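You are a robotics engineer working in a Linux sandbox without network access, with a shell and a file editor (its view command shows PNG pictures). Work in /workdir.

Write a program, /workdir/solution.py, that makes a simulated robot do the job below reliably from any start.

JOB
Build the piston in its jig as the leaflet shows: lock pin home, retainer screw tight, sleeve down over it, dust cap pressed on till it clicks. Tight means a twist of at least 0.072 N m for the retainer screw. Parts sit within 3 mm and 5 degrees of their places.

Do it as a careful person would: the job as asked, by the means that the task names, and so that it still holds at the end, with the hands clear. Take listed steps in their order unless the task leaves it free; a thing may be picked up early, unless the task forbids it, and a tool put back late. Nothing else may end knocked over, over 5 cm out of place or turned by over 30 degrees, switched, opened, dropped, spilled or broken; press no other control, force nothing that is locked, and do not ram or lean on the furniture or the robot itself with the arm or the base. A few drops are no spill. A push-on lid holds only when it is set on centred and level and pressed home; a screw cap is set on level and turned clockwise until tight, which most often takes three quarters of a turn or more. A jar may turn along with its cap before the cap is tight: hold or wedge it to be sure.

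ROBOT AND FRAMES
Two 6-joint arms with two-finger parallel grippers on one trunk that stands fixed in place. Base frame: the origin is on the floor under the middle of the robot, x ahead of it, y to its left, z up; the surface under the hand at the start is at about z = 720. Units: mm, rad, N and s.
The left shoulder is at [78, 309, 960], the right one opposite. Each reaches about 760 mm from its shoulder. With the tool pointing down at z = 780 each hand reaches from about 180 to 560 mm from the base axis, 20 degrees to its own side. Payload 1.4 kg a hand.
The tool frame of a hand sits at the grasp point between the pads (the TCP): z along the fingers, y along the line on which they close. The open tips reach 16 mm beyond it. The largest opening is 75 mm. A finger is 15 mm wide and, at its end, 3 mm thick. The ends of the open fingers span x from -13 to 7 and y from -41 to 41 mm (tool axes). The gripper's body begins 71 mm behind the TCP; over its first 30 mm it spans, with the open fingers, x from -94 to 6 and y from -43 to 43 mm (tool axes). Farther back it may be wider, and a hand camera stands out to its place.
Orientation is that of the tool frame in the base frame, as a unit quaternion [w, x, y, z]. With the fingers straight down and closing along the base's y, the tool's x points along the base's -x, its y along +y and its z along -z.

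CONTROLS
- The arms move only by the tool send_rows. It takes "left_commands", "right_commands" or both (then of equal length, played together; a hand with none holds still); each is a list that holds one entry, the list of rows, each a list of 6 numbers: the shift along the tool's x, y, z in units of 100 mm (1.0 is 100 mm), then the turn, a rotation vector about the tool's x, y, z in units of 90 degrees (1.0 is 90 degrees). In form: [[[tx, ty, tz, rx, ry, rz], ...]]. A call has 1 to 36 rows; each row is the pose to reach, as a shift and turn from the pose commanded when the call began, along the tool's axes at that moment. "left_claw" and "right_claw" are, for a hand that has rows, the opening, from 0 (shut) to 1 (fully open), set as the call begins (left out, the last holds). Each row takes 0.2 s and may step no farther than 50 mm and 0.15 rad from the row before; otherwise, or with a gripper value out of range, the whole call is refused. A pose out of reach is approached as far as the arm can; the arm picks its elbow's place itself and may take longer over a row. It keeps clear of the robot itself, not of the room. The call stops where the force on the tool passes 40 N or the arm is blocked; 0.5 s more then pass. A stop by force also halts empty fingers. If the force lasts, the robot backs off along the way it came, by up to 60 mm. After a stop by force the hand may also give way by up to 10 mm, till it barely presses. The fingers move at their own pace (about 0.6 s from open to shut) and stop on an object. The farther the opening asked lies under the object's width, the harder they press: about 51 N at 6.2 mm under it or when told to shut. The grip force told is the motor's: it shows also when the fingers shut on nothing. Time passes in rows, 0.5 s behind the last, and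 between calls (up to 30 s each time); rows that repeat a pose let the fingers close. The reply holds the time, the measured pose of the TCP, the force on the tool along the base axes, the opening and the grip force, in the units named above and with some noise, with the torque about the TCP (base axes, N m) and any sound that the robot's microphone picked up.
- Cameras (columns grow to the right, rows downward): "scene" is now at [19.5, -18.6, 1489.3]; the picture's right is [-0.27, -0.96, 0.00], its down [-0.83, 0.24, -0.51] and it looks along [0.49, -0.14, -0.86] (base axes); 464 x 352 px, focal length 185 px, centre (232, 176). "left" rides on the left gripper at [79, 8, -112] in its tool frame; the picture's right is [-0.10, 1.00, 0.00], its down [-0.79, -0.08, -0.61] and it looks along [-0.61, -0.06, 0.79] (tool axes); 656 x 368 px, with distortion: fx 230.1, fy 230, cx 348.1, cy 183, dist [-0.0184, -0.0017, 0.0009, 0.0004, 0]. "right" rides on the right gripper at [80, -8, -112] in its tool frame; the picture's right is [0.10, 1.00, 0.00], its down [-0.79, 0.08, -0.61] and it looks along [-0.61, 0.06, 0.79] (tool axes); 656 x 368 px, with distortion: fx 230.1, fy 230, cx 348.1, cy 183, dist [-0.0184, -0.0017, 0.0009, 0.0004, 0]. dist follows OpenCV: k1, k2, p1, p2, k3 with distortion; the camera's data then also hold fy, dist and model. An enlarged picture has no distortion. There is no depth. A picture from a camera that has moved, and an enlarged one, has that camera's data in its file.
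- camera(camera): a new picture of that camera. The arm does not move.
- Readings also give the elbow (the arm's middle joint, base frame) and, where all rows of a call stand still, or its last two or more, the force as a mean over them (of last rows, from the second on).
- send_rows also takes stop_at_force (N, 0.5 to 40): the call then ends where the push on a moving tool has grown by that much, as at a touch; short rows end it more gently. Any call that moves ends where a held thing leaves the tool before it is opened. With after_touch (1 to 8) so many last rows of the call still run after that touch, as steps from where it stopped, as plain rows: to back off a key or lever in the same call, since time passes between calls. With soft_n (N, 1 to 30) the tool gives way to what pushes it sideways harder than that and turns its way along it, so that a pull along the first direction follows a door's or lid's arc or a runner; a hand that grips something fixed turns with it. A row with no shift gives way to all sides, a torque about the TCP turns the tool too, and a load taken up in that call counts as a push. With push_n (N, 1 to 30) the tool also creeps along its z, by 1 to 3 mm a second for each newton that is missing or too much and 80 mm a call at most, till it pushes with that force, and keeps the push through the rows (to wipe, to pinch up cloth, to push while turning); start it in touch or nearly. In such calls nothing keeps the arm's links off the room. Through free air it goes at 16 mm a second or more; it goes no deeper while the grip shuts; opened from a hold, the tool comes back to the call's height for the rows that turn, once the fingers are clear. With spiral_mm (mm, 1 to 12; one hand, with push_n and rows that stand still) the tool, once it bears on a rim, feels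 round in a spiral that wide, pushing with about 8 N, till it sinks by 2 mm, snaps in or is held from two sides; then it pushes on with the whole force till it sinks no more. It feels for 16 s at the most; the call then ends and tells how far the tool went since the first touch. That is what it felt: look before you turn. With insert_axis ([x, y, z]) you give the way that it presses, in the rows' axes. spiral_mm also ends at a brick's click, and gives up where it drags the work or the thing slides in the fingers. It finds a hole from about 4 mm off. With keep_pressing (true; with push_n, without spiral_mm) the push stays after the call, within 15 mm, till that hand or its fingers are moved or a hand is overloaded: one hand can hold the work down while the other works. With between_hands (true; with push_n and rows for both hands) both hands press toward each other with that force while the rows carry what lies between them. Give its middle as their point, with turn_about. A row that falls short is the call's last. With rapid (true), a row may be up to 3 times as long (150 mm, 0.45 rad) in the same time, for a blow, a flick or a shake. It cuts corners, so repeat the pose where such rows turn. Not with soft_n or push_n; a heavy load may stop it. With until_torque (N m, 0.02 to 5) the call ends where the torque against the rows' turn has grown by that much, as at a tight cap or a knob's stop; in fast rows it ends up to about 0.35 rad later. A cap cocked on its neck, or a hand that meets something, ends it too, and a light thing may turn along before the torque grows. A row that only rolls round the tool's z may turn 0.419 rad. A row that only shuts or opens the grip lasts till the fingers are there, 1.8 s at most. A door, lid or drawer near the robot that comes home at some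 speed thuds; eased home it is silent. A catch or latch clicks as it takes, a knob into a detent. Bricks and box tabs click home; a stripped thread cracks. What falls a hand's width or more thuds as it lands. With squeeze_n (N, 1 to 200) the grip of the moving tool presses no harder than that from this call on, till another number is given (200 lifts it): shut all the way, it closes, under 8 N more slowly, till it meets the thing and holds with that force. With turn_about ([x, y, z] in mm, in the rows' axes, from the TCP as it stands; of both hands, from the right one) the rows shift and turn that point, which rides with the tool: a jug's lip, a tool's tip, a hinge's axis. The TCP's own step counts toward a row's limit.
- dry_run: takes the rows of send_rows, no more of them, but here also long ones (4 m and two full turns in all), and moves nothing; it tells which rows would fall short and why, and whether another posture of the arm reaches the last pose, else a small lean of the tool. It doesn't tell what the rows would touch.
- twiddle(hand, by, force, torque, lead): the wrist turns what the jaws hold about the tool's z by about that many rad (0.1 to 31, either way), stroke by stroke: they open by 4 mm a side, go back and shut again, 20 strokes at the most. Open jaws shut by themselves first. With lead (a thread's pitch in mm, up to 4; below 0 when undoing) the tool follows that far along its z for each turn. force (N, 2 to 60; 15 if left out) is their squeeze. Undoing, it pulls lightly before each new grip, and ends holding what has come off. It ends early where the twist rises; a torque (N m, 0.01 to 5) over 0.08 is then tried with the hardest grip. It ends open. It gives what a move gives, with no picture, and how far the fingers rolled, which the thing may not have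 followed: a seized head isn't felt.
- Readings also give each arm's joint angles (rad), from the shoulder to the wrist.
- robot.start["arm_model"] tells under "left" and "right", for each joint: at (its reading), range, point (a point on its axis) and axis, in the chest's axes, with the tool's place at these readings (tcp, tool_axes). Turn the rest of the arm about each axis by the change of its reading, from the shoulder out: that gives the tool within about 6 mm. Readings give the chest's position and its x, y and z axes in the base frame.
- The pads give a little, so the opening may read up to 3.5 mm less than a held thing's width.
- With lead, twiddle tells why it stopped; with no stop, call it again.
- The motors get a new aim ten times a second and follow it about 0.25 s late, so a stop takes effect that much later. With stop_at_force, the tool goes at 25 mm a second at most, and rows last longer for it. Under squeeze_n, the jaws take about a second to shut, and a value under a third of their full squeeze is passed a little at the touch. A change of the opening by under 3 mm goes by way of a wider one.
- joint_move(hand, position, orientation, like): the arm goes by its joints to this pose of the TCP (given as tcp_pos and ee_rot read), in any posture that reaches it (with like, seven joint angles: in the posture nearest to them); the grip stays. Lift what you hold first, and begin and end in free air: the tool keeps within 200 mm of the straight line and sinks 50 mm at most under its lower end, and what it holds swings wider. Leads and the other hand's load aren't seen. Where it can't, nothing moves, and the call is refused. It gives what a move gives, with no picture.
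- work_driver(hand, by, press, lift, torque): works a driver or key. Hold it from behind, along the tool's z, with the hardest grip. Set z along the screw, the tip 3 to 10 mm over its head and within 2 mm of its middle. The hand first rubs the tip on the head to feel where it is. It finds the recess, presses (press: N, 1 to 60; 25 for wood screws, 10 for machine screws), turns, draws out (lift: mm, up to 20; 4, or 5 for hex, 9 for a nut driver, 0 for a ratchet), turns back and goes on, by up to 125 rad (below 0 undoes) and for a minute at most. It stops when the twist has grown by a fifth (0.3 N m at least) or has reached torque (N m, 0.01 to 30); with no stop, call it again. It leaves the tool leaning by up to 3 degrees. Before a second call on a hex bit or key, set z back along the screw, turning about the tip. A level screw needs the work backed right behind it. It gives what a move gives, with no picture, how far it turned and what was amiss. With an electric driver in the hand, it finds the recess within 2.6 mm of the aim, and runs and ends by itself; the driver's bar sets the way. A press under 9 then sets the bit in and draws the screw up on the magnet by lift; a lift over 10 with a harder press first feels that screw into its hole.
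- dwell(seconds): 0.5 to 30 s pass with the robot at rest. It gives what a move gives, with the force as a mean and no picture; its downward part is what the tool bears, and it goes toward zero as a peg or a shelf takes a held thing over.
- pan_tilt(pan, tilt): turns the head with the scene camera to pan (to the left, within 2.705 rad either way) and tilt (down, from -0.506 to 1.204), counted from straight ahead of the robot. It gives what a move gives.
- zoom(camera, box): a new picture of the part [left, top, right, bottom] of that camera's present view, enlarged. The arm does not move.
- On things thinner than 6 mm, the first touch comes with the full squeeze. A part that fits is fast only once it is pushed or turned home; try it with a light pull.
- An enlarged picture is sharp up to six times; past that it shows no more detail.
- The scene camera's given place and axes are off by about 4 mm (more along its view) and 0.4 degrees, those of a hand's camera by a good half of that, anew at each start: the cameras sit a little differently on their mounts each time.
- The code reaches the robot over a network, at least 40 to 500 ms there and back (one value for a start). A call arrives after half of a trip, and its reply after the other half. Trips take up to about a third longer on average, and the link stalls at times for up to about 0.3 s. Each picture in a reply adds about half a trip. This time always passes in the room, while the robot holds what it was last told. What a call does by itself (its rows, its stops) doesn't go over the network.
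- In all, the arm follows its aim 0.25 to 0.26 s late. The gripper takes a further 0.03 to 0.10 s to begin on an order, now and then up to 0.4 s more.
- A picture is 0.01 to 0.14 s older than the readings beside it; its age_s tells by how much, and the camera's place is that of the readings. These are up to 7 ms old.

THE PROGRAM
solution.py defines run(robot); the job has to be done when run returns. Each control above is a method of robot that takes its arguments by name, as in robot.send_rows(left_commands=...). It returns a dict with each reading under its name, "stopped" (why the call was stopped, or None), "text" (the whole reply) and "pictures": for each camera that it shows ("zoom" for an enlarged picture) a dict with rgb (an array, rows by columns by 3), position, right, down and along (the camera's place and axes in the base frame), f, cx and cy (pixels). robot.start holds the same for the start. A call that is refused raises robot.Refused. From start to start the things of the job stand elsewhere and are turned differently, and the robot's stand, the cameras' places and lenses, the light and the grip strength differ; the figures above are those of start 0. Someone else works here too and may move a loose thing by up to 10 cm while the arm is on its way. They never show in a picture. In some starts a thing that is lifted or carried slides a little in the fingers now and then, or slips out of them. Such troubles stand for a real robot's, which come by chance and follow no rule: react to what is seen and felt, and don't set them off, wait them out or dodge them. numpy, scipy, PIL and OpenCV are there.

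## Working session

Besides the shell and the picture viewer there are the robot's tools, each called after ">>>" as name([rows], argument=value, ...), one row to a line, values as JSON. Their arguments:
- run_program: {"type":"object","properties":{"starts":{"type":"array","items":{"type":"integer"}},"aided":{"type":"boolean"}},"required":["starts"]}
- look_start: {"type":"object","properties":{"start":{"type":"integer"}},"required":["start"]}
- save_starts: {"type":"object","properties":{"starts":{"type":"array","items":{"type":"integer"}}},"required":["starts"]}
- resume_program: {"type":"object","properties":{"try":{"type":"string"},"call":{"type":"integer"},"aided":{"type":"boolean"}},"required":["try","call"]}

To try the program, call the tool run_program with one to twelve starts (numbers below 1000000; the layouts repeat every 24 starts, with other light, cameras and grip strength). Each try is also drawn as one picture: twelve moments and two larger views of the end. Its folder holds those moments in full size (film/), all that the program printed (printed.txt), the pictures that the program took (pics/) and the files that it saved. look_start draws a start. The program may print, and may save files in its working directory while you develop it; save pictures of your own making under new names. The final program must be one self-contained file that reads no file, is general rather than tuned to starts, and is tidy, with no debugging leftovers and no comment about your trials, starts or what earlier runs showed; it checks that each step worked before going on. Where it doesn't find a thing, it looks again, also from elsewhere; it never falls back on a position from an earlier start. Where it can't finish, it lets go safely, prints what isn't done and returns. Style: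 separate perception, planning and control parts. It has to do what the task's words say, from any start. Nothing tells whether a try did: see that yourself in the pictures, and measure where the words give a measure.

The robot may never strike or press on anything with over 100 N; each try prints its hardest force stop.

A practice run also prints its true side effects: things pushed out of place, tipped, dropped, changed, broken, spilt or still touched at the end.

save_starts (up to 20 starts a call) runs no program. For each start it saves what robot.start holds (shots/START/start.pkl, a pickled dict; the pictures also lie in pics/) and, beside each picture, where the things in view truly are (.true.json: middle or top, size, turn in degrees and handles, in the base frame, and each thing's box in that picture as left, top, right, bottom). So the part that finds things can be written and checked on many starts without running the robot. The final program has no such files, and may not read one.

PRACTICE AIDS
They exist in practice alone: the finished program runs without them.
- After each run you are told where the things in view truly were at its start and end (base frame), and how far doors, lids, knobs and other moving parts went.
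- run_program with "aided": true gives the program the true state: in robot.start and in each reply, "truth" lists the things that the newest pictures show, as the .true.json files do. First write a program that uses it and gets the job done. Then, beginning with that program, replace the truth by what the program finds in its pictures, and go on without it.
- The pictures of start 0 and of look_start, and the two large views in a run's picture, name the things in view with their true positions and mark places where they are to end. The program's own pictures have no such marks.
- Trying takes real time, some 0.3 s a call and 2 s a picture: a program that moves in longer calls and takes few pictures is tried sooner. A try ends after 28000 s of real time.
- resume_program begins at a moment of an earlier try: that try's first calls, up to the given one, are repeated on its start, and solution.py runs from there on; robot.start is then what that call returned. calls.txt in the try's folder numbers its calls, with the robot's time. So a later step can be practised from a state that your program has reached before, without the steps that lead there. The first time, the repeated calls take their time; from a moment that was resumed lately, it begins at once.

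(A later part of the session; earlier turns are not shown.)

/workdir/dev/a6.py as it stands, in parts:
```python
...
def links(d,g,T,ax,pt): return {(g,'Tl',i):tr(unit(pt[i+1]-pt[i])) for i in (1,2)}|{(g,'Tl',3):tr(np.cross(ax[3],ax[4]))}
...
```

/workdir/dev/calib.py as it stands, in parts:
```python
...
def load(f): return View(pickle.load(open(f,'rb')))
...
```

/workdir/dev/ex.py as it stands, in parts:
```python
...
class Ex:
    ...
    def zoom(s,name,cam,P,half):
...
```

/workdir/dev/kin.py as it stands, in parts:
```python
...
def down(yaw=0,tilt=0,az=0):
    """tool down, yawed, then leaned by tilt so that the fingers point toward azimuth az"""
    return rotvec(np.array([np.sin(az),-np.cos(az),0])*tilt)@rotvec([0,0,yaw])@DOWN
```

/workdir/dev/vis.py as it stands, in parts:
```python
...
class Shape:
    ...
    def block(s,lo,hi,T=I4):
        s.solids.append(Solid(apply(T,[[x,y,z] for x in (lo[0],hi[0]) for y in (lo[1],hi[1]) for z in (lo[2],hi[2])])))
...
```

View /tmp/b.png

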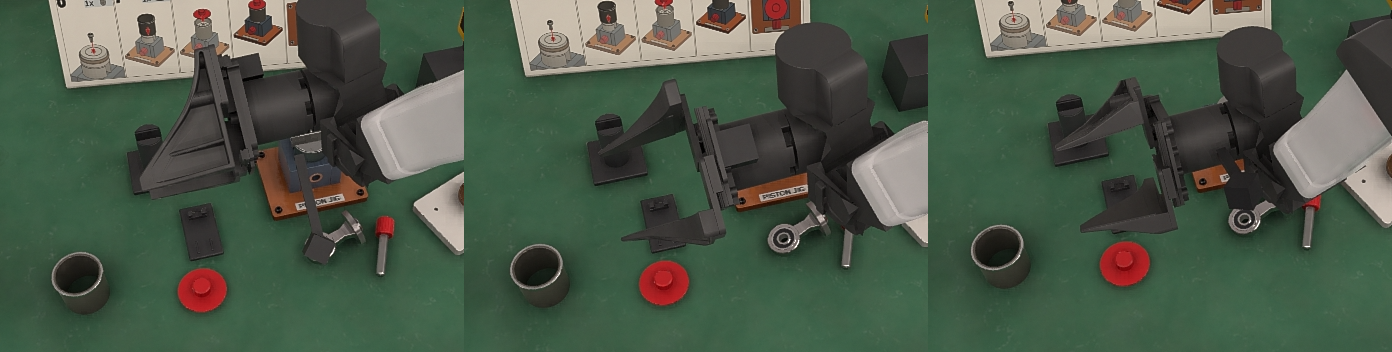

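View /tmp/c.png

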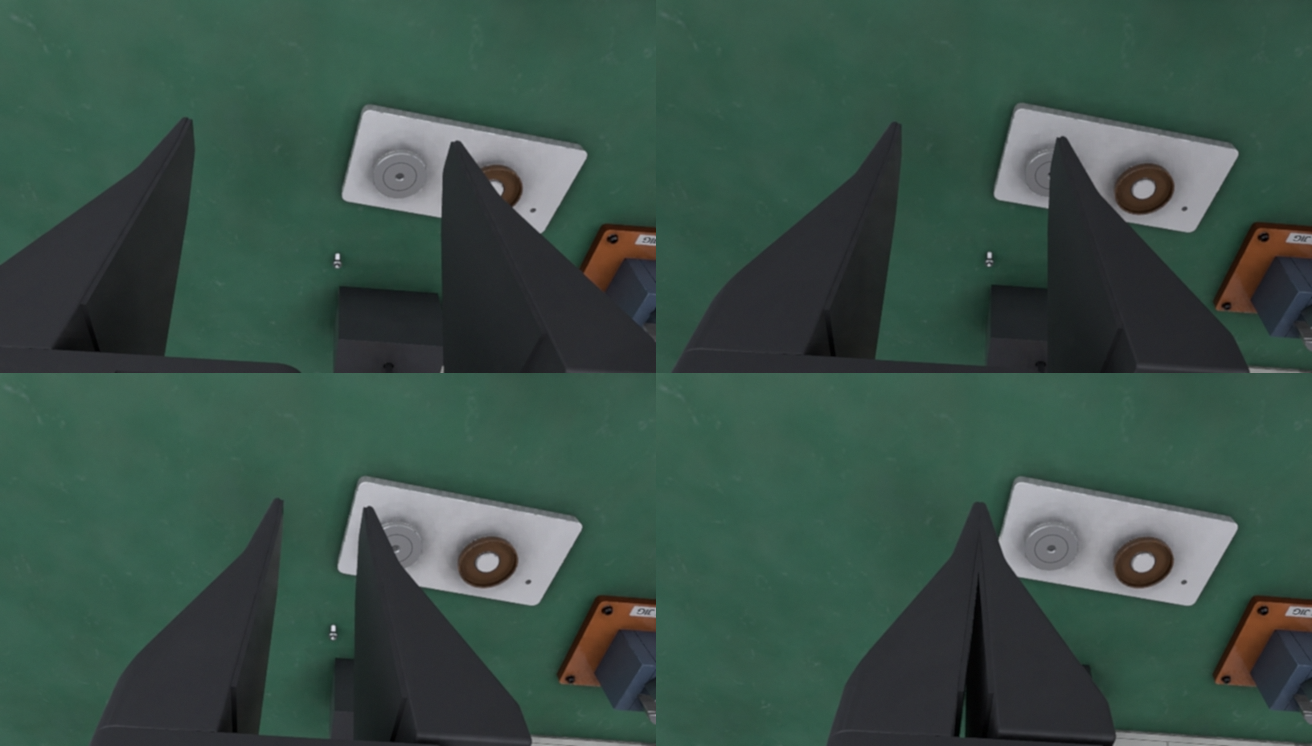

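```bash
mkdir -p /workdir/src; cd /workdir/src; cat > 00_head.py <<'E'
"""Builds the sleeved piston in its jig, in the order of the leaflet.

The file has five parts: geometry, models, perception, planning and control; the job itself comes last.
Lengths are in mm and angles in rad. The world frame is the base frame, set true on the jig.
"""
import itertools

import cv2
import numpy as np
from scipy.spatial import ConvexHull
from scipy.spatial.transform import Rotation


class Trouble(Exception):
    """A step did not work and may be tried again."""
E
cat > 10_geometry.py <<'E'
# ======================================================================================================
# Geometry
# ======================================================================================================

X, Y, Z = np.eye(3)
DEG = np.pi / 180
norm = np.linalg.norm


def unit(v):
    v = np.asarray(v, float)
    return v / np.maximum(norm(v, axis=-1, keepdims=True), 1e-12)


def wrap(angle):
    return (angle + np.pi) % (2 * np.pi) - np.pi


def bearing(v):
    return np.arctan2(v[..., 1], v[..., 0])


def rotation(vector):
    vector = np.asarray(vector, float)
    return Rotation.from_rotvec(vector.reshape(-1, 3)).as_matrix().reshape(vector.shape[:-1] + (3, 3))


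def rotation_vector(R):
    return Rotation.from_matrix(R.reshape(-1, 3, 3)).as_rotvec().reshape(R.shape[:-1])


def frame(R=np.eye(3), p=(0, 0, 0)):
    """A pose, or a stack of poses, as 4 x 4 matrices."""
    R, p = np.asarray(R, float), np.asarray(p, float)
    T = np.zeros(np.broadcast_shapes(R.shape[:-2], p.shape[:-1]) + (4, 4))
    T[..., :3, :3], T[..., :3, 3], T[..., 3, 3] = R, p, 1
    return T


def shift(p):
    return frame(p=p)


def spin(axis, angle):
    return frame(rotation(np.multiply.outer(angle, axis)))


def inv(T):
    R = np.swapaxes(T[..., :3, :3], -1, -2)
    return frame(R, -(R @ T[..., :3, 3:])[..., 0])


def place(T, points):
    """The points, given in the frame T, in the frame that T is given in."""
    points = np.asarray(points, float)
    origin = T[..., :3, 3] if points.ndim == 1 else T[..., None, :3, 3]
    return points @ np.swapaxes(T[..., :3, :3], -1, -2) + origin


def twist(x):
    x = np.asarray(x, float)
    return frame(rotation(x[..., 3:]), x[..., :3])


def untwist(T):
    return np.concatenate([T[..., :3, 3], rotation_vector(T[..., :3, :3])], -1)


def adjoint(T):
    """Carries a small twist from the frame T into the frame that T is given in."""
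    R = T[:3, :3]
    return np.block([[R, np.cross(T[:3, 3], R.T).T], [np.zeros((3, 3)), R]])


def turn_between(a, b):
    axis = np.cross(a, b)
    return rotation(unit(axis) * np.arctan2(norm(axis), np.dot(a, b)))


def angle_between(a, b):
    return np.arccos(np.clip(np.sum(unit(a) * unit(b), -1), -1, 1))


def between(A, B, count):
    """Poses on the straight way from A to B, both included."""
    t = np.linspace(0, 1, count + 1)[:, None]
    turn = rotation_vector(B[:3, :3] @ A[:3, :3].T)
    return frame(rotation(t * turn) @ A[:3, :3], A[:3, 3] + t * (B[:3, 3] - A[:3, 3]))


DOWN = spin(Y, np.pi)


def leaning(heading, tilt):
    """A tool with level jaws: straight down, then leaned by tilt toward heading, away from its camera."""
    return spin(Z, heading) @ spin(Y, -np.asarray(tilt)) @ DOWN


def grid(*axes):
    """All combinations of the values, one array for each axis."""
    return [a.ravel() for a in np.meshgrid(*axes, indexing="ij")]
E
cat > 22_kinematics.py <<'E'
class Kinematics:
    """One arm as its motors know it. Angles count from the posture with the upper arm up and the tool down."""

    JOINTS = [0, 1, 3, 4, 5, 6]
    REST = np.array([0, 0, 1, 1, 1, 0]) * np.pi / 2
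    AXES = np.array([Z, Y, Y, Y, X, Z])

    def __init__(self, model, chest):
        at, span, points, axes = (np.array(model[k])[self.JOINTS] for k in ("at", "range", "point", "axis"))
        T = chest
        for i in range(6):
            axis, point = unit(axes[i]), points[i].copy()
            axes[i], points[i] = T[:3, :3] @ axis, place(T, point)
            T = T @ shift(point) @ spin(axis, self.REST[i] - at[i]) @ shift(-point)
        self.sign = np.sign(np.sum(axes * self.AXES, 1))
        self.low, self.high = np.sort(self.sign[:, None] * (span - self.REST[:, None]), 1).T
        wrist = np.array([points[5, 0], 0, points[4, 2]])
        self.base = points[0] * [1, 1, 0]
        self.links = np.diff([self.base, *points[1:4], wrist], axis=0) * [1, 0, 1]
        self.reach = (place(T, model["tcp"]) - wrist) * [-1, 0, -1]

    def from_readings(self, joints):
        return self.sign * (np.array(joints)[self.JOINTS] - self.REST)

    def to_readings(self, q):
        return np.insert(self.sign * q + self.REST, 2, 0).tolist()

    def chain(self, q):
        """The tool's pose, and each joint's axis and a point on it; q may be a stack of postures."""
        q = np.asarray(q, float)
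        R, p = np.eye(3), self.base + np.zeros(q.shape[:-1] + (3,))
        axes, points = [], []
        for i in range(6):
            R = R @ rotation(q[..., i, None] * self.AXES[i])
            axes.append(R @ self.AXES[i])
            points.append(p)
            if i < 4:
                p = p + R @ self.links[i]
        R = R @ DOWN[:3, :3]
        return frame(R, p + R @ self.reach), np.stack(axes, -2), np.stack(points, -2)

    def pose(self, q):
        return self.chain(q)[0]

    def jacobian(self, q, point=(0, 0, 0)):
        """Shift of a point of the tool and turn of the tool (rows) for a turn of each joint (columns)."""
        T, axes, points = self.chain(q)
        return np.vstack([np.cross(axes, place(T, point) - points).T, axes.T])

    def solve(self, T):
        """The posture for a pose or for a stack of poses; NaN where the arm is too short."""
        R = T[..., :3, :3]
        wrist = T[..., :3, 3] - R @ self.reach - self.base
        swing = bearing(wrist)
        R = rotation(-swing[..., None] * Z) @ R @ DOWN[:3, :3]
        pitch = np.arctan2(R[..., 0, 2], R[..., 2, 2])
        yaw, roll = -np.arcsin(np.clip(R[..., 1, 2], -1, 1)), np.arctan2(R[..., 1, 0], R[..., 1, 1])
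        shoulder, upper, fore, neck = self.links[:, 2] + 1j * self.links[:, 0]
        span = wrist[..., 2] + 1j * norm(wrist[..., :2], axis=-1) - shoulder - neck * np.exp(1j * pitch)
        cosine = (abs(span) ** 2 - abs(upper) ** 2 - abs(fore) ** 2) / (2 * abs(upper * fore))
        elbow = np.arccos(np.where(abs(cosine) < 1, cosine, np.nan)) - np.angle(fore / upper)
        with np.errstate(invalid="ignore"):
            lift = np.angle(span / (upper + fore * np.exp(1j * elbow)))
        return np.stack([swing, lift, elbow, wrap(pitch - lift - elbow), yaw, roll], -1)

    def slack(self, q):
        """How far a posture keeps from the joints' ends, from a stretched elbow and from a locked wrist."""
        low = np.maximum(self.low, [-2.2, -9, -1.2, -9, -1.35, -9])
        high = np.minimum(self.high, [2.2, 9, 9, 9, 1.35, 9])
        return np.nan_to_num(np.minimum(q - low, high - q).min(-1), nan=-1)

    def nearest(self, q, T, weights=(12, 12, 12, 1200, 1200, 1200), trust=1500):
        """Joint angles refined by a reading of the tool's pose, which is finer than their own."""
        A, weights = self.pose(q), np.array(weights)
        miss = np.r_[T[:3, 3] - A[:3, 3], rotation_vector(T[:3, :3] @ A[:3, :3].T)] * weights
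        J = self.jacobian(q) * weights[:, None]
        return q + np.linalg.solve(J.T @ J + np.eye(6) * trust ** 2, J.T @ miss)
E
cat > /workdir/build.py <<'E'
"""python3 build.py [devscript]  -> solution.py (src/*.py joined; a dev script is appended if given)"""
import glob,sys
text="\n\n\n".join(open(f).read().strip("\n") for f in sorted(glob.glob('/workdir/src/*.py')))+"\n"
open('/workdir/dev/lib.py','w').write(text)
if len(sys.argv)>1 and sys.argv[1]=='lib': sys.exit()
for f in sys.argv[1:]: text+="\n\n"+open(f).read()
open('/workdir/solution.py','w').write(text)
print(len(text.splitlines()),'lines')
E
cd /workdir; python3 build.py lib; cd dev; cat > t1.py <<'E'
from lib import *
import pickle
np.set_printoptions(precision=3,suppress=True,linewidth=170)
def tcp(r,h): return frame(Rotation.from_quat(np.roll(r[h+'_ee_rot'],-1)).as_matrix(),r[h+'_tcp_pos'])
for run,st in (('007_start4',4),('010_start4',4)):
  s=pickle.load(open(f'../shots/{st}/start.pkl','rb')); log=pickle.load(open(f'../runs/{run}/log.pkl','rb'))
  for h in ('left','right'):
    K=Kinematics(s['arm_model'][h],frame(np.array(s['chest axes']).T,s['chest position']))
    print(K.sign,K.low,K.high,K.base,K.links.ravel(),K.reach)
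    E=[];F=[]
    for n,k,r in log:
        if 'clock' in r:
            q=K.from_readings(r[h+'_joint angles']); T=tcp(r,h); A=K.pose(q)
            E.append(np.r_[T[:3,3]-A[:3,3],rotation_vector(T[:3,:3]@A[:3,:3].T)/DEG]); F.append(K.solve(A)-q)
    print(np.mean(E,0),np.std(E,0),np.abs(F).max())
print(log[5][2]); print([ (k,v) for k,v in s['pictures']['right'].items() if k!='rgb'])
E
python3 t1.py
```

```text
[-1.  1.  1.  1.  1.  1.] [-3.019 -1.536 -1.536 -3.107 -1.536 -2.059] [ 2.583  2.059  1.484 -0.035  1.536  2.059] [ 59.9 300.    0. ] [ 20.     -0.    960.1     0.05    0.    263.954 244.969  -0.     60.02   -0.042  -0.    -73.979] [ 43.998   0.    166.323]
[ 0.062 -0.046 -0.039 -0.008  0.021  0.034] [0.244 0.235 0.283 0.055 0.078 0.068] 3.774758283725532e-15
[ 1.  1.  1.  1. -1. -1.] [-2.583 -1.536 -1.536 -3.107 -1.536 -2.059] [ 3.019  2.059  1.484 -0.035  1.536  2.059] [  59.9 -300.     0. ] [ 19.97    0.    960.1    -0.003   0.    263.999 244.98   -0.     60.067   0.071   0.    -74.041] [ 44.019  -0.    166.286]
[ 0.164  0.038 -0.112  0.001 -0.015  0.011] [0.226 0.277 0.29  0.059 0.057 0.074] 1.6653345369377348e-15Traceback (most recent call last):
  File "/workdir/dev/t1.py", line 6, in <module>
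    s=pickle.load(open(f'../shots/{st}/start.pkl','rb')); log=pickle.load(open(f'../runs/{run}/log.pkl','rb'))
                                                                          ~~~~^^^^^^^^^^^^^^^^^^^^^^^^^^^^^^^
FileNotFoundError: [Errno 2] No such file or directory: '../runs/010_start4/log.pkl'
```

```bash
cd /workdir; cat > dev/e_ilc.py <<'E'
np.set_printoptions(precision=2,suppress=True,linewidth=170)
def tcp(r,h): return frame(Rotation.from_quat(np.roll(r[h+'_ee_rot'],-1)).as_matrix(),r[h+'_tcp_pos'])
class A:
    def __init__(s,robot,h):
        s.r=robot;s.h=h;st=robot.start; s.K=Kinematics(st['arm_model'][h],frame(np.array(st['chest axes']).T,st['chest position']))
    def read(s,r): s.last=r; s.q=s.K.nearest(s.K.from_readings(r[s.h+'_joint angles']),tcp(r,s.h))
    def jm(s,q):
        T=s.K.pose(q); s.read(s.r.joint_move(hand=s.h,position=T[:3,3].tolist(),orientation=np.roll(Rotation.from_matrix(T[:3,:3]).as_quat(),1).tolist())); s.aim=q.copy()
    def play(s,qs,**k):
        out=[s.aim]
        for q in qs:
            d=untwist(inv(s.K.pose(out[-1]))@s.K.pose(q)); n=int(max(norm(d[:3])/45,norm(d[3:])/.135))+1
            out+=list(np.linspace(out[-1],q,n+1)[1:])
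        rows=untwist(inv(s.K.pose(s.aim))@s.K.pose(np.array(out[1:])))/np.repeat([100,np.pi/2],3)
        s.read(s.r.send_rows(**{s.h+'_commands':[rows.tolist()]},**k)); s.aim=out[-1]
def run(robot):
    rng=np.random.default_rng(0); w=np.array([.2,1.3,.8,.7,.75,.65])*DEG
    for h,T in (('right',shift([500,-120,880])@leaning(.35,.45)),('left',shift([450,60,880])@leaning(-.3,.3))):
        a=A(robot,h); K=a.K; q0=K.solve(T); a.jm(q0); print(h,q0/DEG,(a.q-q0)/DEG)
        for up,n,aux in ((20,4,.8),(20,8,.8),(10,2,.8),(40,4,1.5),(20,2,1.5),(20,12,.8)):
            E=[];P=[];P2=[]
            for rep in range(6):
                Tt=shift(rng.uniform(-1,1,3))@T; q=K.solve(Tt); d=q-K.solve(shift(up*Z)@Tt); sg=np.sign(q0-K.solve(shift(up*Z)@T)+1e-9); sg[[0,4,5]]=1
                d=sg*np.maximum(abs(d),aux*DEG)
                a.play([q-d-sg*w]*2+[q-d*t+sg*w for t in np.linspace(1,0,n+1)]+[q+sg*w])
                E.append((a.q-q)/DEG); p=K.pose(a.q)[:3,3]; P.append(p-Tt[:3,3])
                q2=K.solve(shift(-6*Z)@Tt); a.play([q+(q2-q)*t+sg*w for t in (.5,1,1)]); P2.append(K.pose(a.q)[:3,3]-p)
            print(up,n,aux,'d',d/DEG,'\n  mean',np.mean(E,0),'sd',np.std(E,0),'tcp',np.mean(P,0),np.std(P,0),'cont',np.mean(P2,0),np.std(P2,0))
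        a.jm(K.solve(shift([260,430 if h=='left' else -430,980])@DOWN))
    print(a.last['text'])
E
python3 build.py dev/e_ilc.py
```

```text
229 lines
```

>>> run_program(starts=[4,7])

```text
start 4: the program ran to its end; ended at 306 s after 148 calls; force stops 0; side effects: none; picture: runs/013_start4/film.png
truly, at the start (base frame, mm): piston rod middle [714.0, 178.0, 741.0], turned -143.0 degrees; lock pin middle [397.0, -10.0, 729.0], turned -172.0 degrees; cup seal middle [416.0, -287.0, 745.0], turned -97.0 degrees; cup retainer middle [407.0, -366.0, 745.0], turned -97.0 degrees; flanged sleeve middle [473.0, 316.0, 746.0], turned -46.0 degrees; retainer screw middle [522.0, -408.0, 728.0], turned 131.0 degrees; dust cap middle [468.0, 115.0, 730.0], turned 26.0 degrees; white seal board middle [413.0, -312.0, 733.0], turned -97.0 degrees; electric cross screwdriver middle [599.0, -350.0, 879.0], turned -90.0 degrees; way bar (green end pushed in: it drives in; red: o middle [594.0, -350.0, 828.0], slid to 5.0 (shut -5.0, open 5.0); electric cross screwdriver shaft middle [600.0, -350.0, 775.0], turned to -0.0 degrees (shut 0.0, open 360.0)
truly, at the end (base frame, mm): piston rod middle [714.0, 178.0, 741.0], turned -143.0 degrees; lock pin middle [397.0, -10.0, 729.0], turned -172.0 degrees; cup seal middle [416.0, -287.0, 745.0], turned -97.0 degrees; cup retainer middle [407.0, -366.0, 745.0], turned -97.0 degrees; flanged sleeve middle [473.0, 316.0, 746.0], turned -46.0 degrees; retainer screw middle [522.0, -408.0, 728.0], turned 131.0 degrees; dust cap middle [468.0, 115.0, 730.0], turned 26.0 degrees; white seal board middle [413.0, -312.0, 733.0], turned -97.0 degrees; electric cross screwdriver middle [599.0, -350.0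, 879.0], turned -90.0 degrees; way bar (green end pushed in: it drives in; red: o middle [594.0, -350.0, 828.0], slid to 5.0 (shut -5.0, open 5.0); electric cross screwdriver shaft middle [600.0, -350.0, 775.0], turned to -0.0 degrees (shut 0.0, open 360.0)
truly, parts that move: way bar (green end pushed in: it drives in; red: o slides from -5 (shut) to 5 (open) mm: 5 at the start, 5 to 5 on the way, 5 at the end; electric cross screwdriver shaft turns from 0 (shut) to 360 (open) degrees: -0 at the start, -0 to -0 on the way, -0 at the end
5 -4.06  1.5   1.5 ] 
  mean [ 0.15  0.33  0.33 -0.02  0.05 -0.17] sd [0.12 0.2  0.35 0.26 0.13 0.17] tcp [-2.54  0.61 -4.37] [0.52 0.95 0.75] cont [ 0.27  0.39 -4.48] [0.93 0.51 0.73]
20 12 0.8 d [ 0.8   1.01  3.06 -4.06  0.8   0.8 ] 
  mean [ 0.07 -0.01  0.61 -0.43  0.14 -0.11] sd [0.05 0.11 0.22 0.15 0.19 0.07] tcp [-1.68  0.47 -2.66] [0.68 0.36 0.26] cont [-0.22  0.26 -5.96] [0.51 0.17 0.49]
left [-31.83  37.83 -13.61 -40.88   4.28  14.01] [-0.82 -0.83  0.67  1.04 -1.1  -1.87]
20 4 0.8 d [ 0.8   0.8   3.39 -4.12  0.8   0.8 ] 
  mean [-0.07  0.05  0.15 -0.04  0.08 -0.  ] sd [0.07 0.16 0.28 0.19 0.13 0.05] tcp [-0.7   0.04 -1.04] [0.48 0.43 0.45] cont [ 0.37 -0.18 -5.99] [0.49 0.33 0.31]
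20 8 0.8 d [ 0.8   0.8   3.38 -4.12  0.8   0.8 ] 
  mean [-0.06  0.07  0.06 -0.1   0.14 -0.01] sd [0.1  0.1  0.21 0.16 0.19 0.09] tcp [-0.01 -0.06 -0.78] [0.64 0.41 0.74] cont [ 0.39 -0.16 -5.68] [0.51 0.25 0.65]
10 2 0.8 d [ 0.8   0.8   1.63 -2.04  0.8   0.8 ] 
  mean [ 0.01  0.3  -0.   -0.07  0.08 -0.12] sd [0.09 0.23 0.26 0.12 0.09 0.07] tcp [ 0.09  0.44 -2.26] [0.77 0.43 0.69] cont [ 0.62 -0.12 -4.72] [0.72 0.3  0.86]
40 4 1.5 d [ 1.5   1.5   7.38 -8.46  1.5   1.5 ] 
  mean [ 0.01  0.23 -0.17  0.22  0.1  -0.09] sd [0.07 0.21 0.49 0.32 0.08 0.11] tcp [-0.12  0.6  -1.09] [0.84 0.43 0.63] cont [ 1.02 -0.52 -4.81] [0.36 0.35 0.47]
20 2 1.5 d [ 1.5   1.5   3.42 -4.13  1.5   1.5 ] 
  mean [ 0.13  0.27 -0.05  0.18  0.11 -0.11] sd [0.09 0.11 0.25 0.25 0.12 0.13] tcp [-0.03  1.69 -1.87] [0.46 0.54 0.42] cont [ 1.46 -0.81 -4.05] [0.43 0.3  0.42]
20 12 0.8 d [ 0.8   0.8   3.41 -4.13  0.8   0.8 ] 
  mean [ 0.07  0.39 -0.49  0.2   0.06 -0.18] sd [0.05 0.27 0.37 0.34 0.11 0.13] tcp [ 1.33  0.17 -0.73] [0.36 0.23 0.79] cont [ 0.59  0.01 -5.13] [0.39 0.39 0.91]
clock: 305.9
left_tcp_pos: [264.3, 433.4, 979.6]
left_ee_rot: [0.001, -0.014, 1.0, 0.012]
left_force: [1.0, 0.9, 0.4]
left_moment: [0.04, 0.02, 0.02]
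left_gripper_width: 75.0
left_grip_force: 0.1
left_joint angles: [-0.483, 0.028, 0.0, 1.799, 1.302, 1.592, -0.456]
left_elbow: [83.9, 314.1, 1224.9]
right_tcp_pos: [260.7, -430.5, 979.1]
right_ee_rot: [0.001, 0.001, 1.0, -0.001]
right_force: [0.3, 0.3, -0.1]
right_moment: [-0.03, -0.04, -0.02]
right_gripper_width: 75.0
right_grip_force: 0.0
right_joint angles: [-0.489, 0.017, 0.0, 1.81, 1.311, 1.573, -0.485]
right_elbow: [81.1, -312.2, 1222.4]
chest position: [-0.1, 0.0, 960.1]
chest axes: [[1.0, 0.0002, 0.0], [-0.0002, 1.0, 0.0], [0.0, 0.0, 1.0]]
head pan, tilt: [0.042, 0.983]

start 7: the program ran to its end; ended at 299 s after 148 calls; force stops 0; side effects: none; picture: runs/013_start7/film.png
truly, at the start (base frame, mm): piston rod middle [502.0, 196.0, 741.0], turned -1.0 degrees; lock pin middle [640.0, -88.0, 729.0], turned -47.0 degrees; cup seal middle [429.0, -375.0, 745.0], turned -117.0 degrees; cup retainer middle [392.0, -446.0, 745.0], turned -117.0 degrees; flanged sleeve middle [395.0, -154.0, 746.0], turned -60.0 degrees; retainer screw middle [459.0, -54.0, 728.0], turned 104.0 degrees; dust cap middle [295.0, 48.0, 730.0], turned -81.0 degrees; white seal board middle [417.0, -398.0, 733.0], turned -117.0 degrees; electric cross screwdriver middle [599.0, -400.0, 879.0], turned -90.0 degrees
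truly, at the end (base frame, mm): piston rod middle [502.0, 196.0, 741.0], turned -1.0 degrees; lock pin middle [640.0, -88.0, 729.0], turned -47.0 degrees; cup seal middle [429.0, -375.0, 745.0], turned -117.0 degrees; cup retainer middle [392.0, -446.0, 745.0], turned -117.0 degrees; flanged sleeve middle [395.0, -154.0, 746.0], turned -60.0 degrees; retainer screw middle [459.0, -54.0, 728.0], turned 104.0 degrees; dust cap middle [295.0, 48.0, 730.0], turned -81.0 degrees; white seal board middle [417.0, -398.0, 733.0], turned -117.0 degrees; electric cross screwdriver middle [599.0, -400.0, 879.0], turned -90.0 degrees; way bar (green end pushed in: it drives in; red: o middle [594.0, -400.0, 828.0], slid to 5.0 (shut -5.0, open 5.0)
truly, parts that move: way bar (green end pushed in: it drives in; red: o slides from -5 (shut) to 5 (open) mm: 5 at the start, 5 to 5 on the way, 5 at the end
.06 -4.06  1.5   1.5 ] 
  mean [ 0.13  0.1   0.73 -0.2   0.01 -0.03] sd [0.13 0.16 0.27 0.23 0.19 0.16] tcp [-3.35 -0.16 -4.5 ] [0.35 0.93 0.8 ] cont [ 1.76  0.94 -4.08] [0.39 0.55 0.66]
20 12 0.8 d [ 0.8   1.    3.06 -4.07  0.8   0.8 ] 
  mean [ 0.15  0.02  0.52 -0.36 -0.13 -0.03] sd [0.05 0.13 0.29 0.23 0.1  0.11] tcp [-1.53  0.36 -2.58] [0.67 0.44 0.47] cont [ 0.02  0.13 -6.15] [0.41 0.21 0.52]
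left [-31.83  37.81 -13.59 -40.88   4.28  14.01] [-0.88 -0.84  0.94  1.26 -1.29 -1.81]
20 4 0.8 d [ 0.8   0.8   3.39 -4.12  0.8   0.8 ] 
  mean [-0.11  0.12  0.15  0.15  0.24  0.08] sd [0.07 0.06 0.23 0.13 0.1  0.1 ] tcp [-1.46  0.6  -1.68] [0.68 0.45 0.66] cont [ 0.87 -0.35 -5.13] [0.56 0.35 0.8 ]
20 8 0.8 d [ 0.8   0.8   3.38 -4.12  0.8   0.8 ] 
  mean [-0.14  0.22 -0.26  0.44  0.28  0.08] sd [0.05 0.14 0.17 0.06 0.06 0.08] tcp [-0.88  0.15 -0.61] [0.57 0.33 0.65] cont [ 0.14  0.32 -6.34] [0.14 0.27 0.58]
10 2 0.8 d [ 0.8   0.8   1.63 -2.04  0.8   0.8 ] 
  mean [-0.    0.22 -0.18  0.35  0.1  -0.03] sd [0.06 0.17 0.22 0.16 0.07 0.05] tcp [-0.58  0.71 -0.96] [0.51 0.41 0.34] cont [ 0.57 -0.21 -5.29] [0.45 0.45 0.72]
40 4 1.5 d [ 1.5   1.5   7.38 -8.46  1.5   1.5 ] 
  mean [-0.03  0.25 -0.16  0.37  0.2   0.  ] sd [0.09 0.18 0.37 0.29 0.11 0.14] tcp [-0.75  0.9  -1.33] [0.79 0.93 0.5 ] cont [ 1.13 -0.55 -4.99] [0.75 0.56 0.5 ]
20 2 1.5 d [ 1.5   1.5   3.42 -4.13  1.5   1.5 ] 
  mean [ 0.19  0.43 -0.28  0.49  0.   -0.1 ] sd [0.1  0.29 0.43 0.24 0.1  0.08] tcp [-0.26  2.04 -2.16] [0.65 0.91 0.56] cont [ 1.06 -0.72 -4.  ] [0.71 0.56 0.56]
20 12 0.8 d [ 0.8   0.8   3.41 -4.13  0.8   0.8 ] 
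  mean [ 0.05  0.36 -0.45  0.42  0.19 -0.  ] sd [0.04 0.08 0.21 0.25 0.09 0.15] tcp [ 0.48  0.85 -0.77] [0.22 0.48 0.95] cont [ 0.49 -0.1  -5.6 ] [0.17 0.29 1.19]
clock: 298.6
left_tcp_pos: [265.7, 434.9, 980.0]
left_ee_rot: [0.005, -0.016, 1.0, 0.015]
left_force: [1.0, 0.5, 1.4]
left_moment: [0.05, -0.01, 0.02]
left_gripper_width: 75.0
left_grip_force: 0.0
left_joint angles: [-0.487, 0.026, 0.0, 1.798, 1.295, 1.592, -0.456]
left_elbow: [84.3, 311.8, 1225.2]
right_tcp_pos: [260.6, -431.3, 979.7]
right_ee_rot: [0.001, 0.0, 1.0, -0.003]
right_force: [0.1, 0.0, 0.2]
right_moment: [-0.01, -0.01, 0.0]
right_gripper_width: 75.0
right_grip_force: 0.1
right_joint angles: [-0.489, 0.016, 0.0, 1.81, 1.311, 1.576, -0.489]
right_elbow: [80.3, -311.8, 1223.3]
chest position: [-0.1, -0.0, 960.0]
chest axes: [[1.0, 0.0002, 0.0], [-0.0002, 1.0, 0.0], [0.0, 0.0, 1.0]]
head pan, tilt: [-0.365, 1.073]
```

```bash
cd /workdir; python3 - <<'E'
s=open('dev/e_ilc.py').read()
s=s[:s.index('def run')]
open('dev/e_base.py','w').write(s)
open('dev/e_ilc2.py','w').write(s+'''def run(robot):
    rng=np.random.default_rng(0); w=np.array([.2,1.3,.8,.7,.75,.65])*DEG
    for h,T in (('right',shift([500,-120,880])@leaning(.35,.45)),):
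        a=A(robot,h); K=a.K; q0=K.solve(T); a.jm(q0)
        for up,n,tw,back,rnd in ((20,4,0,0,1),(20,4,0,1,1),(20,4,6,0,1),(20,4,6,0,0),(20,4,6,1,1),(20,8,6,0,1),(20,2,6,0,1),(10,4,4,0,1),(10,2,4,0,1),(20,4,12,0,1),(20,12,6,0,1)):
            E=[];P=[]
            for rep in range(9):
                Tt=shift(rng.uniform(-1,1,3)*rnd)@T; c=Tt[:3,3]
                way=K.solve(shift(c)@shift(np.linspace(up,0,n+1)[:,None]*Z)@spin(Z,np.linspace(tw,0,n+1)*DEG)@shift(-c)@Tt)
                q=way[-1]; d=q-way[0]; sg=np.sign(d)
                if tw==0:
                    sg[[0,4,5]]=1; d=sg*np.maximum(abs(d),.8*DEG); way=np.linspace(q-d,q,n+1)
                a.play([way[0]-sg*w]*2+list(way+sg*w)+[q-back*sg*w*.5])
                if rep: E.append((a.q-q)/DEG); p=K.pose(a.q)[:3,3]; P.append(p-Tt[:3,3])
            print(up,n,tw,back,rnd,'d',np.round(d/DEG,1),'mean',np.mean(E,0),'\\n     sd',np.std(E,0),'tcp',np.mean(P,0),np.std(P,0))
''')
E
python3 build.py dev/e_ilc2.py
```

```text
229 lines
```

>>> run_program(starts=[4])

```text
start 4: the program ran to its end; ended at 251 s after 100 calls; force stops 0; side effects: none; picture: runs/014_start4/film.png
truly, at the start (base frame, mm): piston rod middle [714.0, 178.0, 741.0], turned -143.0 degrees; lock pin middle [397.0, -10.0, 729.0], turned -172.0 degrees; cup seal middle [416.0, -287.0, 745.0], turned -97.0 degrees; cup retainer middle [407.0, -366.0, 745.0], turned -97.0 degrees; flanged sleeve middle [473.0, 316.0, 746.0], turned -46.0 degrees; retainer screw middle [522.0, -408.0, 728.0], turned 131.0 degrees; dust cap middle [468.0, 115.0, 730.0], turned 26.0 degrees; white seal board middle [413.0, -312.0, 733.0], turned -97.0 degrees; electric cross screwdriver middle [599.0, -350.0, 879.0], turned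 -90.0 degrees; way bar (green end pushed in: it drives in; red: o middle [594.0, -350.0, 828.0], slid to 5.0 (shut -5.0, open 5.0); electric cross screwdriver shaft middle [600.0, -350.0, 775.0], turned to -0.0 degrees (shut 0.0, open 360.0)
truly, at the end (base frame, mm): piston rod middle [714.0, 178.0, 741.0], turned -143.0 degrees; lock pin middle [397.0, -10.0, 729.0], turned -172.0 degrees; cup seal middle [416.0, -287.0, 745.0], turned -97.0 degrees; cup retainer middle [407.0, -366.0, 745.0], turned -97.0 degrees; flanged sleeve middle [473.0, 316.0, 746.0], turned -46.0 degrees; retainer screw middle [522.0, -408.0, 728.0], turned 131.0 degrees; dust cap middle [468.0, 115.0, 730.0], turned 26.0 degrees; electric cross screwdriver middle [599.0, -350.0, 879.0], turned -90.0 degrees; way bar (green end pushed in: it drives in; red: o middle [594.0, -350.0, 828.0], slid to 5.0 (shut -5.0, open 5.0); white seal board middle [413.0, -312.0, 733.0], turned -97.0 degrees; electric cross screwdriver shaft middle [600.0, -350.0, 775.0], turned to -0.0 degrees (shut 0.0, open 360.0); leaflet middle [764.0, -146.0, 853.0], turned -90.0 degrees; piston fork middle [580.0, 100.0, 758.0], turned -90.0 degrees
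truly, parts that move: way bar (green end pushed in: it drives in; red: o slides from -5 (shut) to 5 (open) mm: 5 at the start, 5 to 5 on the way, 5 at the end; electric cross screwdriver shaft turns from 0 (shut) to 360 (open) degrees: -0 at the start, -0 to -0 on the way, -0 at the end
20 4 0 0 1 d [ 0.8  1.   3.1 -4.1  0.8  0.8] mean [-0.24 -0.07 -0.3   0.65 -0.01 -0.13] 
     sd [0.08 0.13 0.2  0.17 0.09 0.09] tcp [-0.23 -2.17  1.4 ] [0.47 0.76 0.89]
20 4 0 1 1 d [ 0.8  1.   3.  -4.1  0.8  0.8] mean [-0.27 -0.17 -0.28  0.82 -0.1  -0.23] 
     sd [0.04 0.11 0.23 0.15 0.06 0.11] tcp [-0.65 -2.83  1.96] [0.54 0.35 0.4 ]
20 4 6 0 1 d [ 0.4  1.   3.1 -4.1 -2.8 -5.8] mean [-0.19 -0.1  -0.2   0.51  0.16  0.51] 
     sd [0.07 0.12 0.23 0.1  0.08 0.12] tcp [-0.31 -1.71  1.31] [0.89 0.55 0.63]
20 4 6 0 0 d [ 0.4  1.   3.1 -4.1 -2.8 -5.8] mean [-0.14 -0.18 -0.14  0.57  0.22  0.51] 
     sd [0.02 0.09 0.17 0.09 0.07 0.09] tcp [-0.92 -1.34  1.55] [0.69 0.44 0.73]
20 4 6 1 1 d [ 0.4  1.   3.1 -4.1 -2.8 -5.8] mean [-0.19 -0.27 -0.05  0.65  0.33  0.73] 
     sd [0.07 0.13 0.2  0.12 0.05 0.09] tcp [-1.45 -1.87  1.68] [0.53 0.74 0.42]
20 8 6 0 1 d [ 0.4  1.   3.1 -4.1 -2.8 -5.8] mean [-0.14 -0.12 -0.14  0.39  0.15  0.41] 
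     sd [0.05 0.1  0.18 0.15 0.06 0.06] tcp [-0.27 -1.22  1.28] [0.4  0.39 0.52]
20 2 6 0 1 d [ 0.4  1.   3.1 -4.1 -2.8 -5.8] mean [-0.14 -0.23 -0.07  0.74  0.38  0.59] 
     sd [0.05 0.1  0.23 0.17 0.13 0.07] tcp [-2.   -1.39  1.37] [0.95 0.49 0.65]
10 4 4 0 1 d [ 0.3  0.5  1.5 -2.  -1.9 -3.9] mean [-0.06 -0.1  -0.06  0.45  0.11  0.43] 
     sd [0.09 0.12 0.18 0.09 0.06 0.06] tcp [-1.13 -1.01  0.57] [0.69 0.73 0.74]
10 2 4 0 1 d [ 0.3  0.5  1.5 -2.  -1.9 -3.9] mean [-0.12 -0.26  0.06  0.43  0.27  0.61] 
     sd [0.05 0.13 0.09 0.11 0.1  0.1 ] tcp [-1.35 -1.3   1.25] [0.61 0.4  0.68]
20 4 12 0 1 d [  0.9   0.8   3.4  -4.6  -5.6 -11.6] mean [-0.22 -0.23 -0.02  0.44  0.34  0.6 ] 
     sd [0.07 0.11 0.22 0.2  0.1  0.09] tcp [-0.8  -1.69  1.46] [0.91 0.28 0.55]
20 12 6 0 1 d [ 0.4  1.   3.1 -4.1 -2.8 -5.8] mean [-0.12  0.02 -0.15  0.42  0.07  0.33] 
     sd [0.03 0.11 0.19 0.18 0.07 0.05] tcp [-0.55 -1.35  0.12] [0.54 0.32 0.68]
```

```bash
cd /workdir; cat runs/014_start4/printed.txt
```

```text
20 4 0 0 1 d [ 0.8  1.   3.1 -4.1  0.8  0.8] mean [-0.24 -0.07 -0.3   0.65 -0.01 -0.13] 
     sd [0.08 0.13 0.2  0.17 0.09 0.09] tcp [-0.23 -2.17  1.4 ] [0.47 0.76 0.89]
20 4 0 1 1 d [ 0.8  1.   3.  -4.1  0.8  0.8] mean [-0.27 -0.17 -0.28  0.82 -0.1  -0.23] 
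     sd [0.04 0.11 0.23 0.15 0.06 0.11] tcp [-0.65 -2.83  1.96] [0.54 0.35 0.4 ]
20 4 6 0 1 d [ 0.4  1.   3.1 -4.1 -2.8 -5.8] mean [-0.19 -0.1  -0.2   0.51  0.16  0.51] 
     sd [0.07 0.12 0.23 0.1  0.08 0.12] tcp [-0.31 -1.71  1.31] [0.89 0.55 0.63]
20 4 6 0 0 d [ 0.4  1.   3.1 -4.1 -2.8 -5.8] mean [-0.14 -0.18 -0.14  0.57  0.22  0.51] 
     sd [0.02 0.09 0.17 0.09 0.07 0.09] tcp [-0.92 -1.34  1.55] [0.69 0.44 0.73]
20 4 6 1 1 d [ 0.4  1.   3.1 -4.1 -2.8 -5.8] mean [-0.19 -0.27 -0.05  0.65  0.33  0.73] 
     sd [0.07 0.13 0.2  0.12 0.05 0.09] tcp [-1.45 -1.87  1.68] [0.53 0.74 0.42]
20 8 6 0 1 d [ 0.4  1.   3.1 -4.1 -2.8 -5.8] mean [-0.14 -0.12 -0.14  0.39  0.15  0.41] 
     sd [0.05 0.1  0.18 0.15 0.06 0.06] tcp [-0.27 -1.22  1.28] [0.4  0.39 0.52]
20 2 6 0 1 d [ 0.4  1.   3.1 -4.1 -2.8 -5.8] mean [-0.14 -0.23 -0.07  0.74  0.38  0.59] 
     sd [0.05 0.1  0.23 0.17 0.13 0.07] tcp [-2.   -1.39  1.37] [0.95 0.49 0.65]
10 4 4 0 1 d [ 0.3  0.5  1.5 -2.  -1.9 -3.9] mean [-0.06 -0.1  -0.06  0.45  0.11  0.43] 
     sd [0.09 0.12 0.18 0.09 0.06 0.06] tcp [-1.13 -1.01  0.57] [0.69 0.73 0.74]
10 2 4 0 1 d [ 0.3  0.5  1.5 -2.  -1.9 -3.9] mean [-0.12 -0.26  0.06  0.43  0.27  0.61] 
     sd [0.05 0.13 0.09 0.11 0.1  0.1 ] tcp [-1.35 -1.3   1.25] [0.61 0.4  0.68]
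20 4 12 0 1 d [  0.9   0.8   3.4  -4.6  -5.6 -11.6] mean [-0.22 -0.23 -0.02  0.44  0.34  0.6 ] 
     sd [0.07 0.11 0.22 0.2  0.1  0.09] tcp [-0.8  -1.69  1.46] [0.91 0.28 0.55]
20 12 6 0 1 d [ 0.4  1.   3.1 -4.1 -2.8 -5.8] mean [-0.12  0.02 -0.15  0.42  0.07  0.33] 
     sd [0.03 0.11 0.19 0.18 0.07 0.05] tcp [-0.55 -1.35  0.12] [0.54 0.32 0.68]
```

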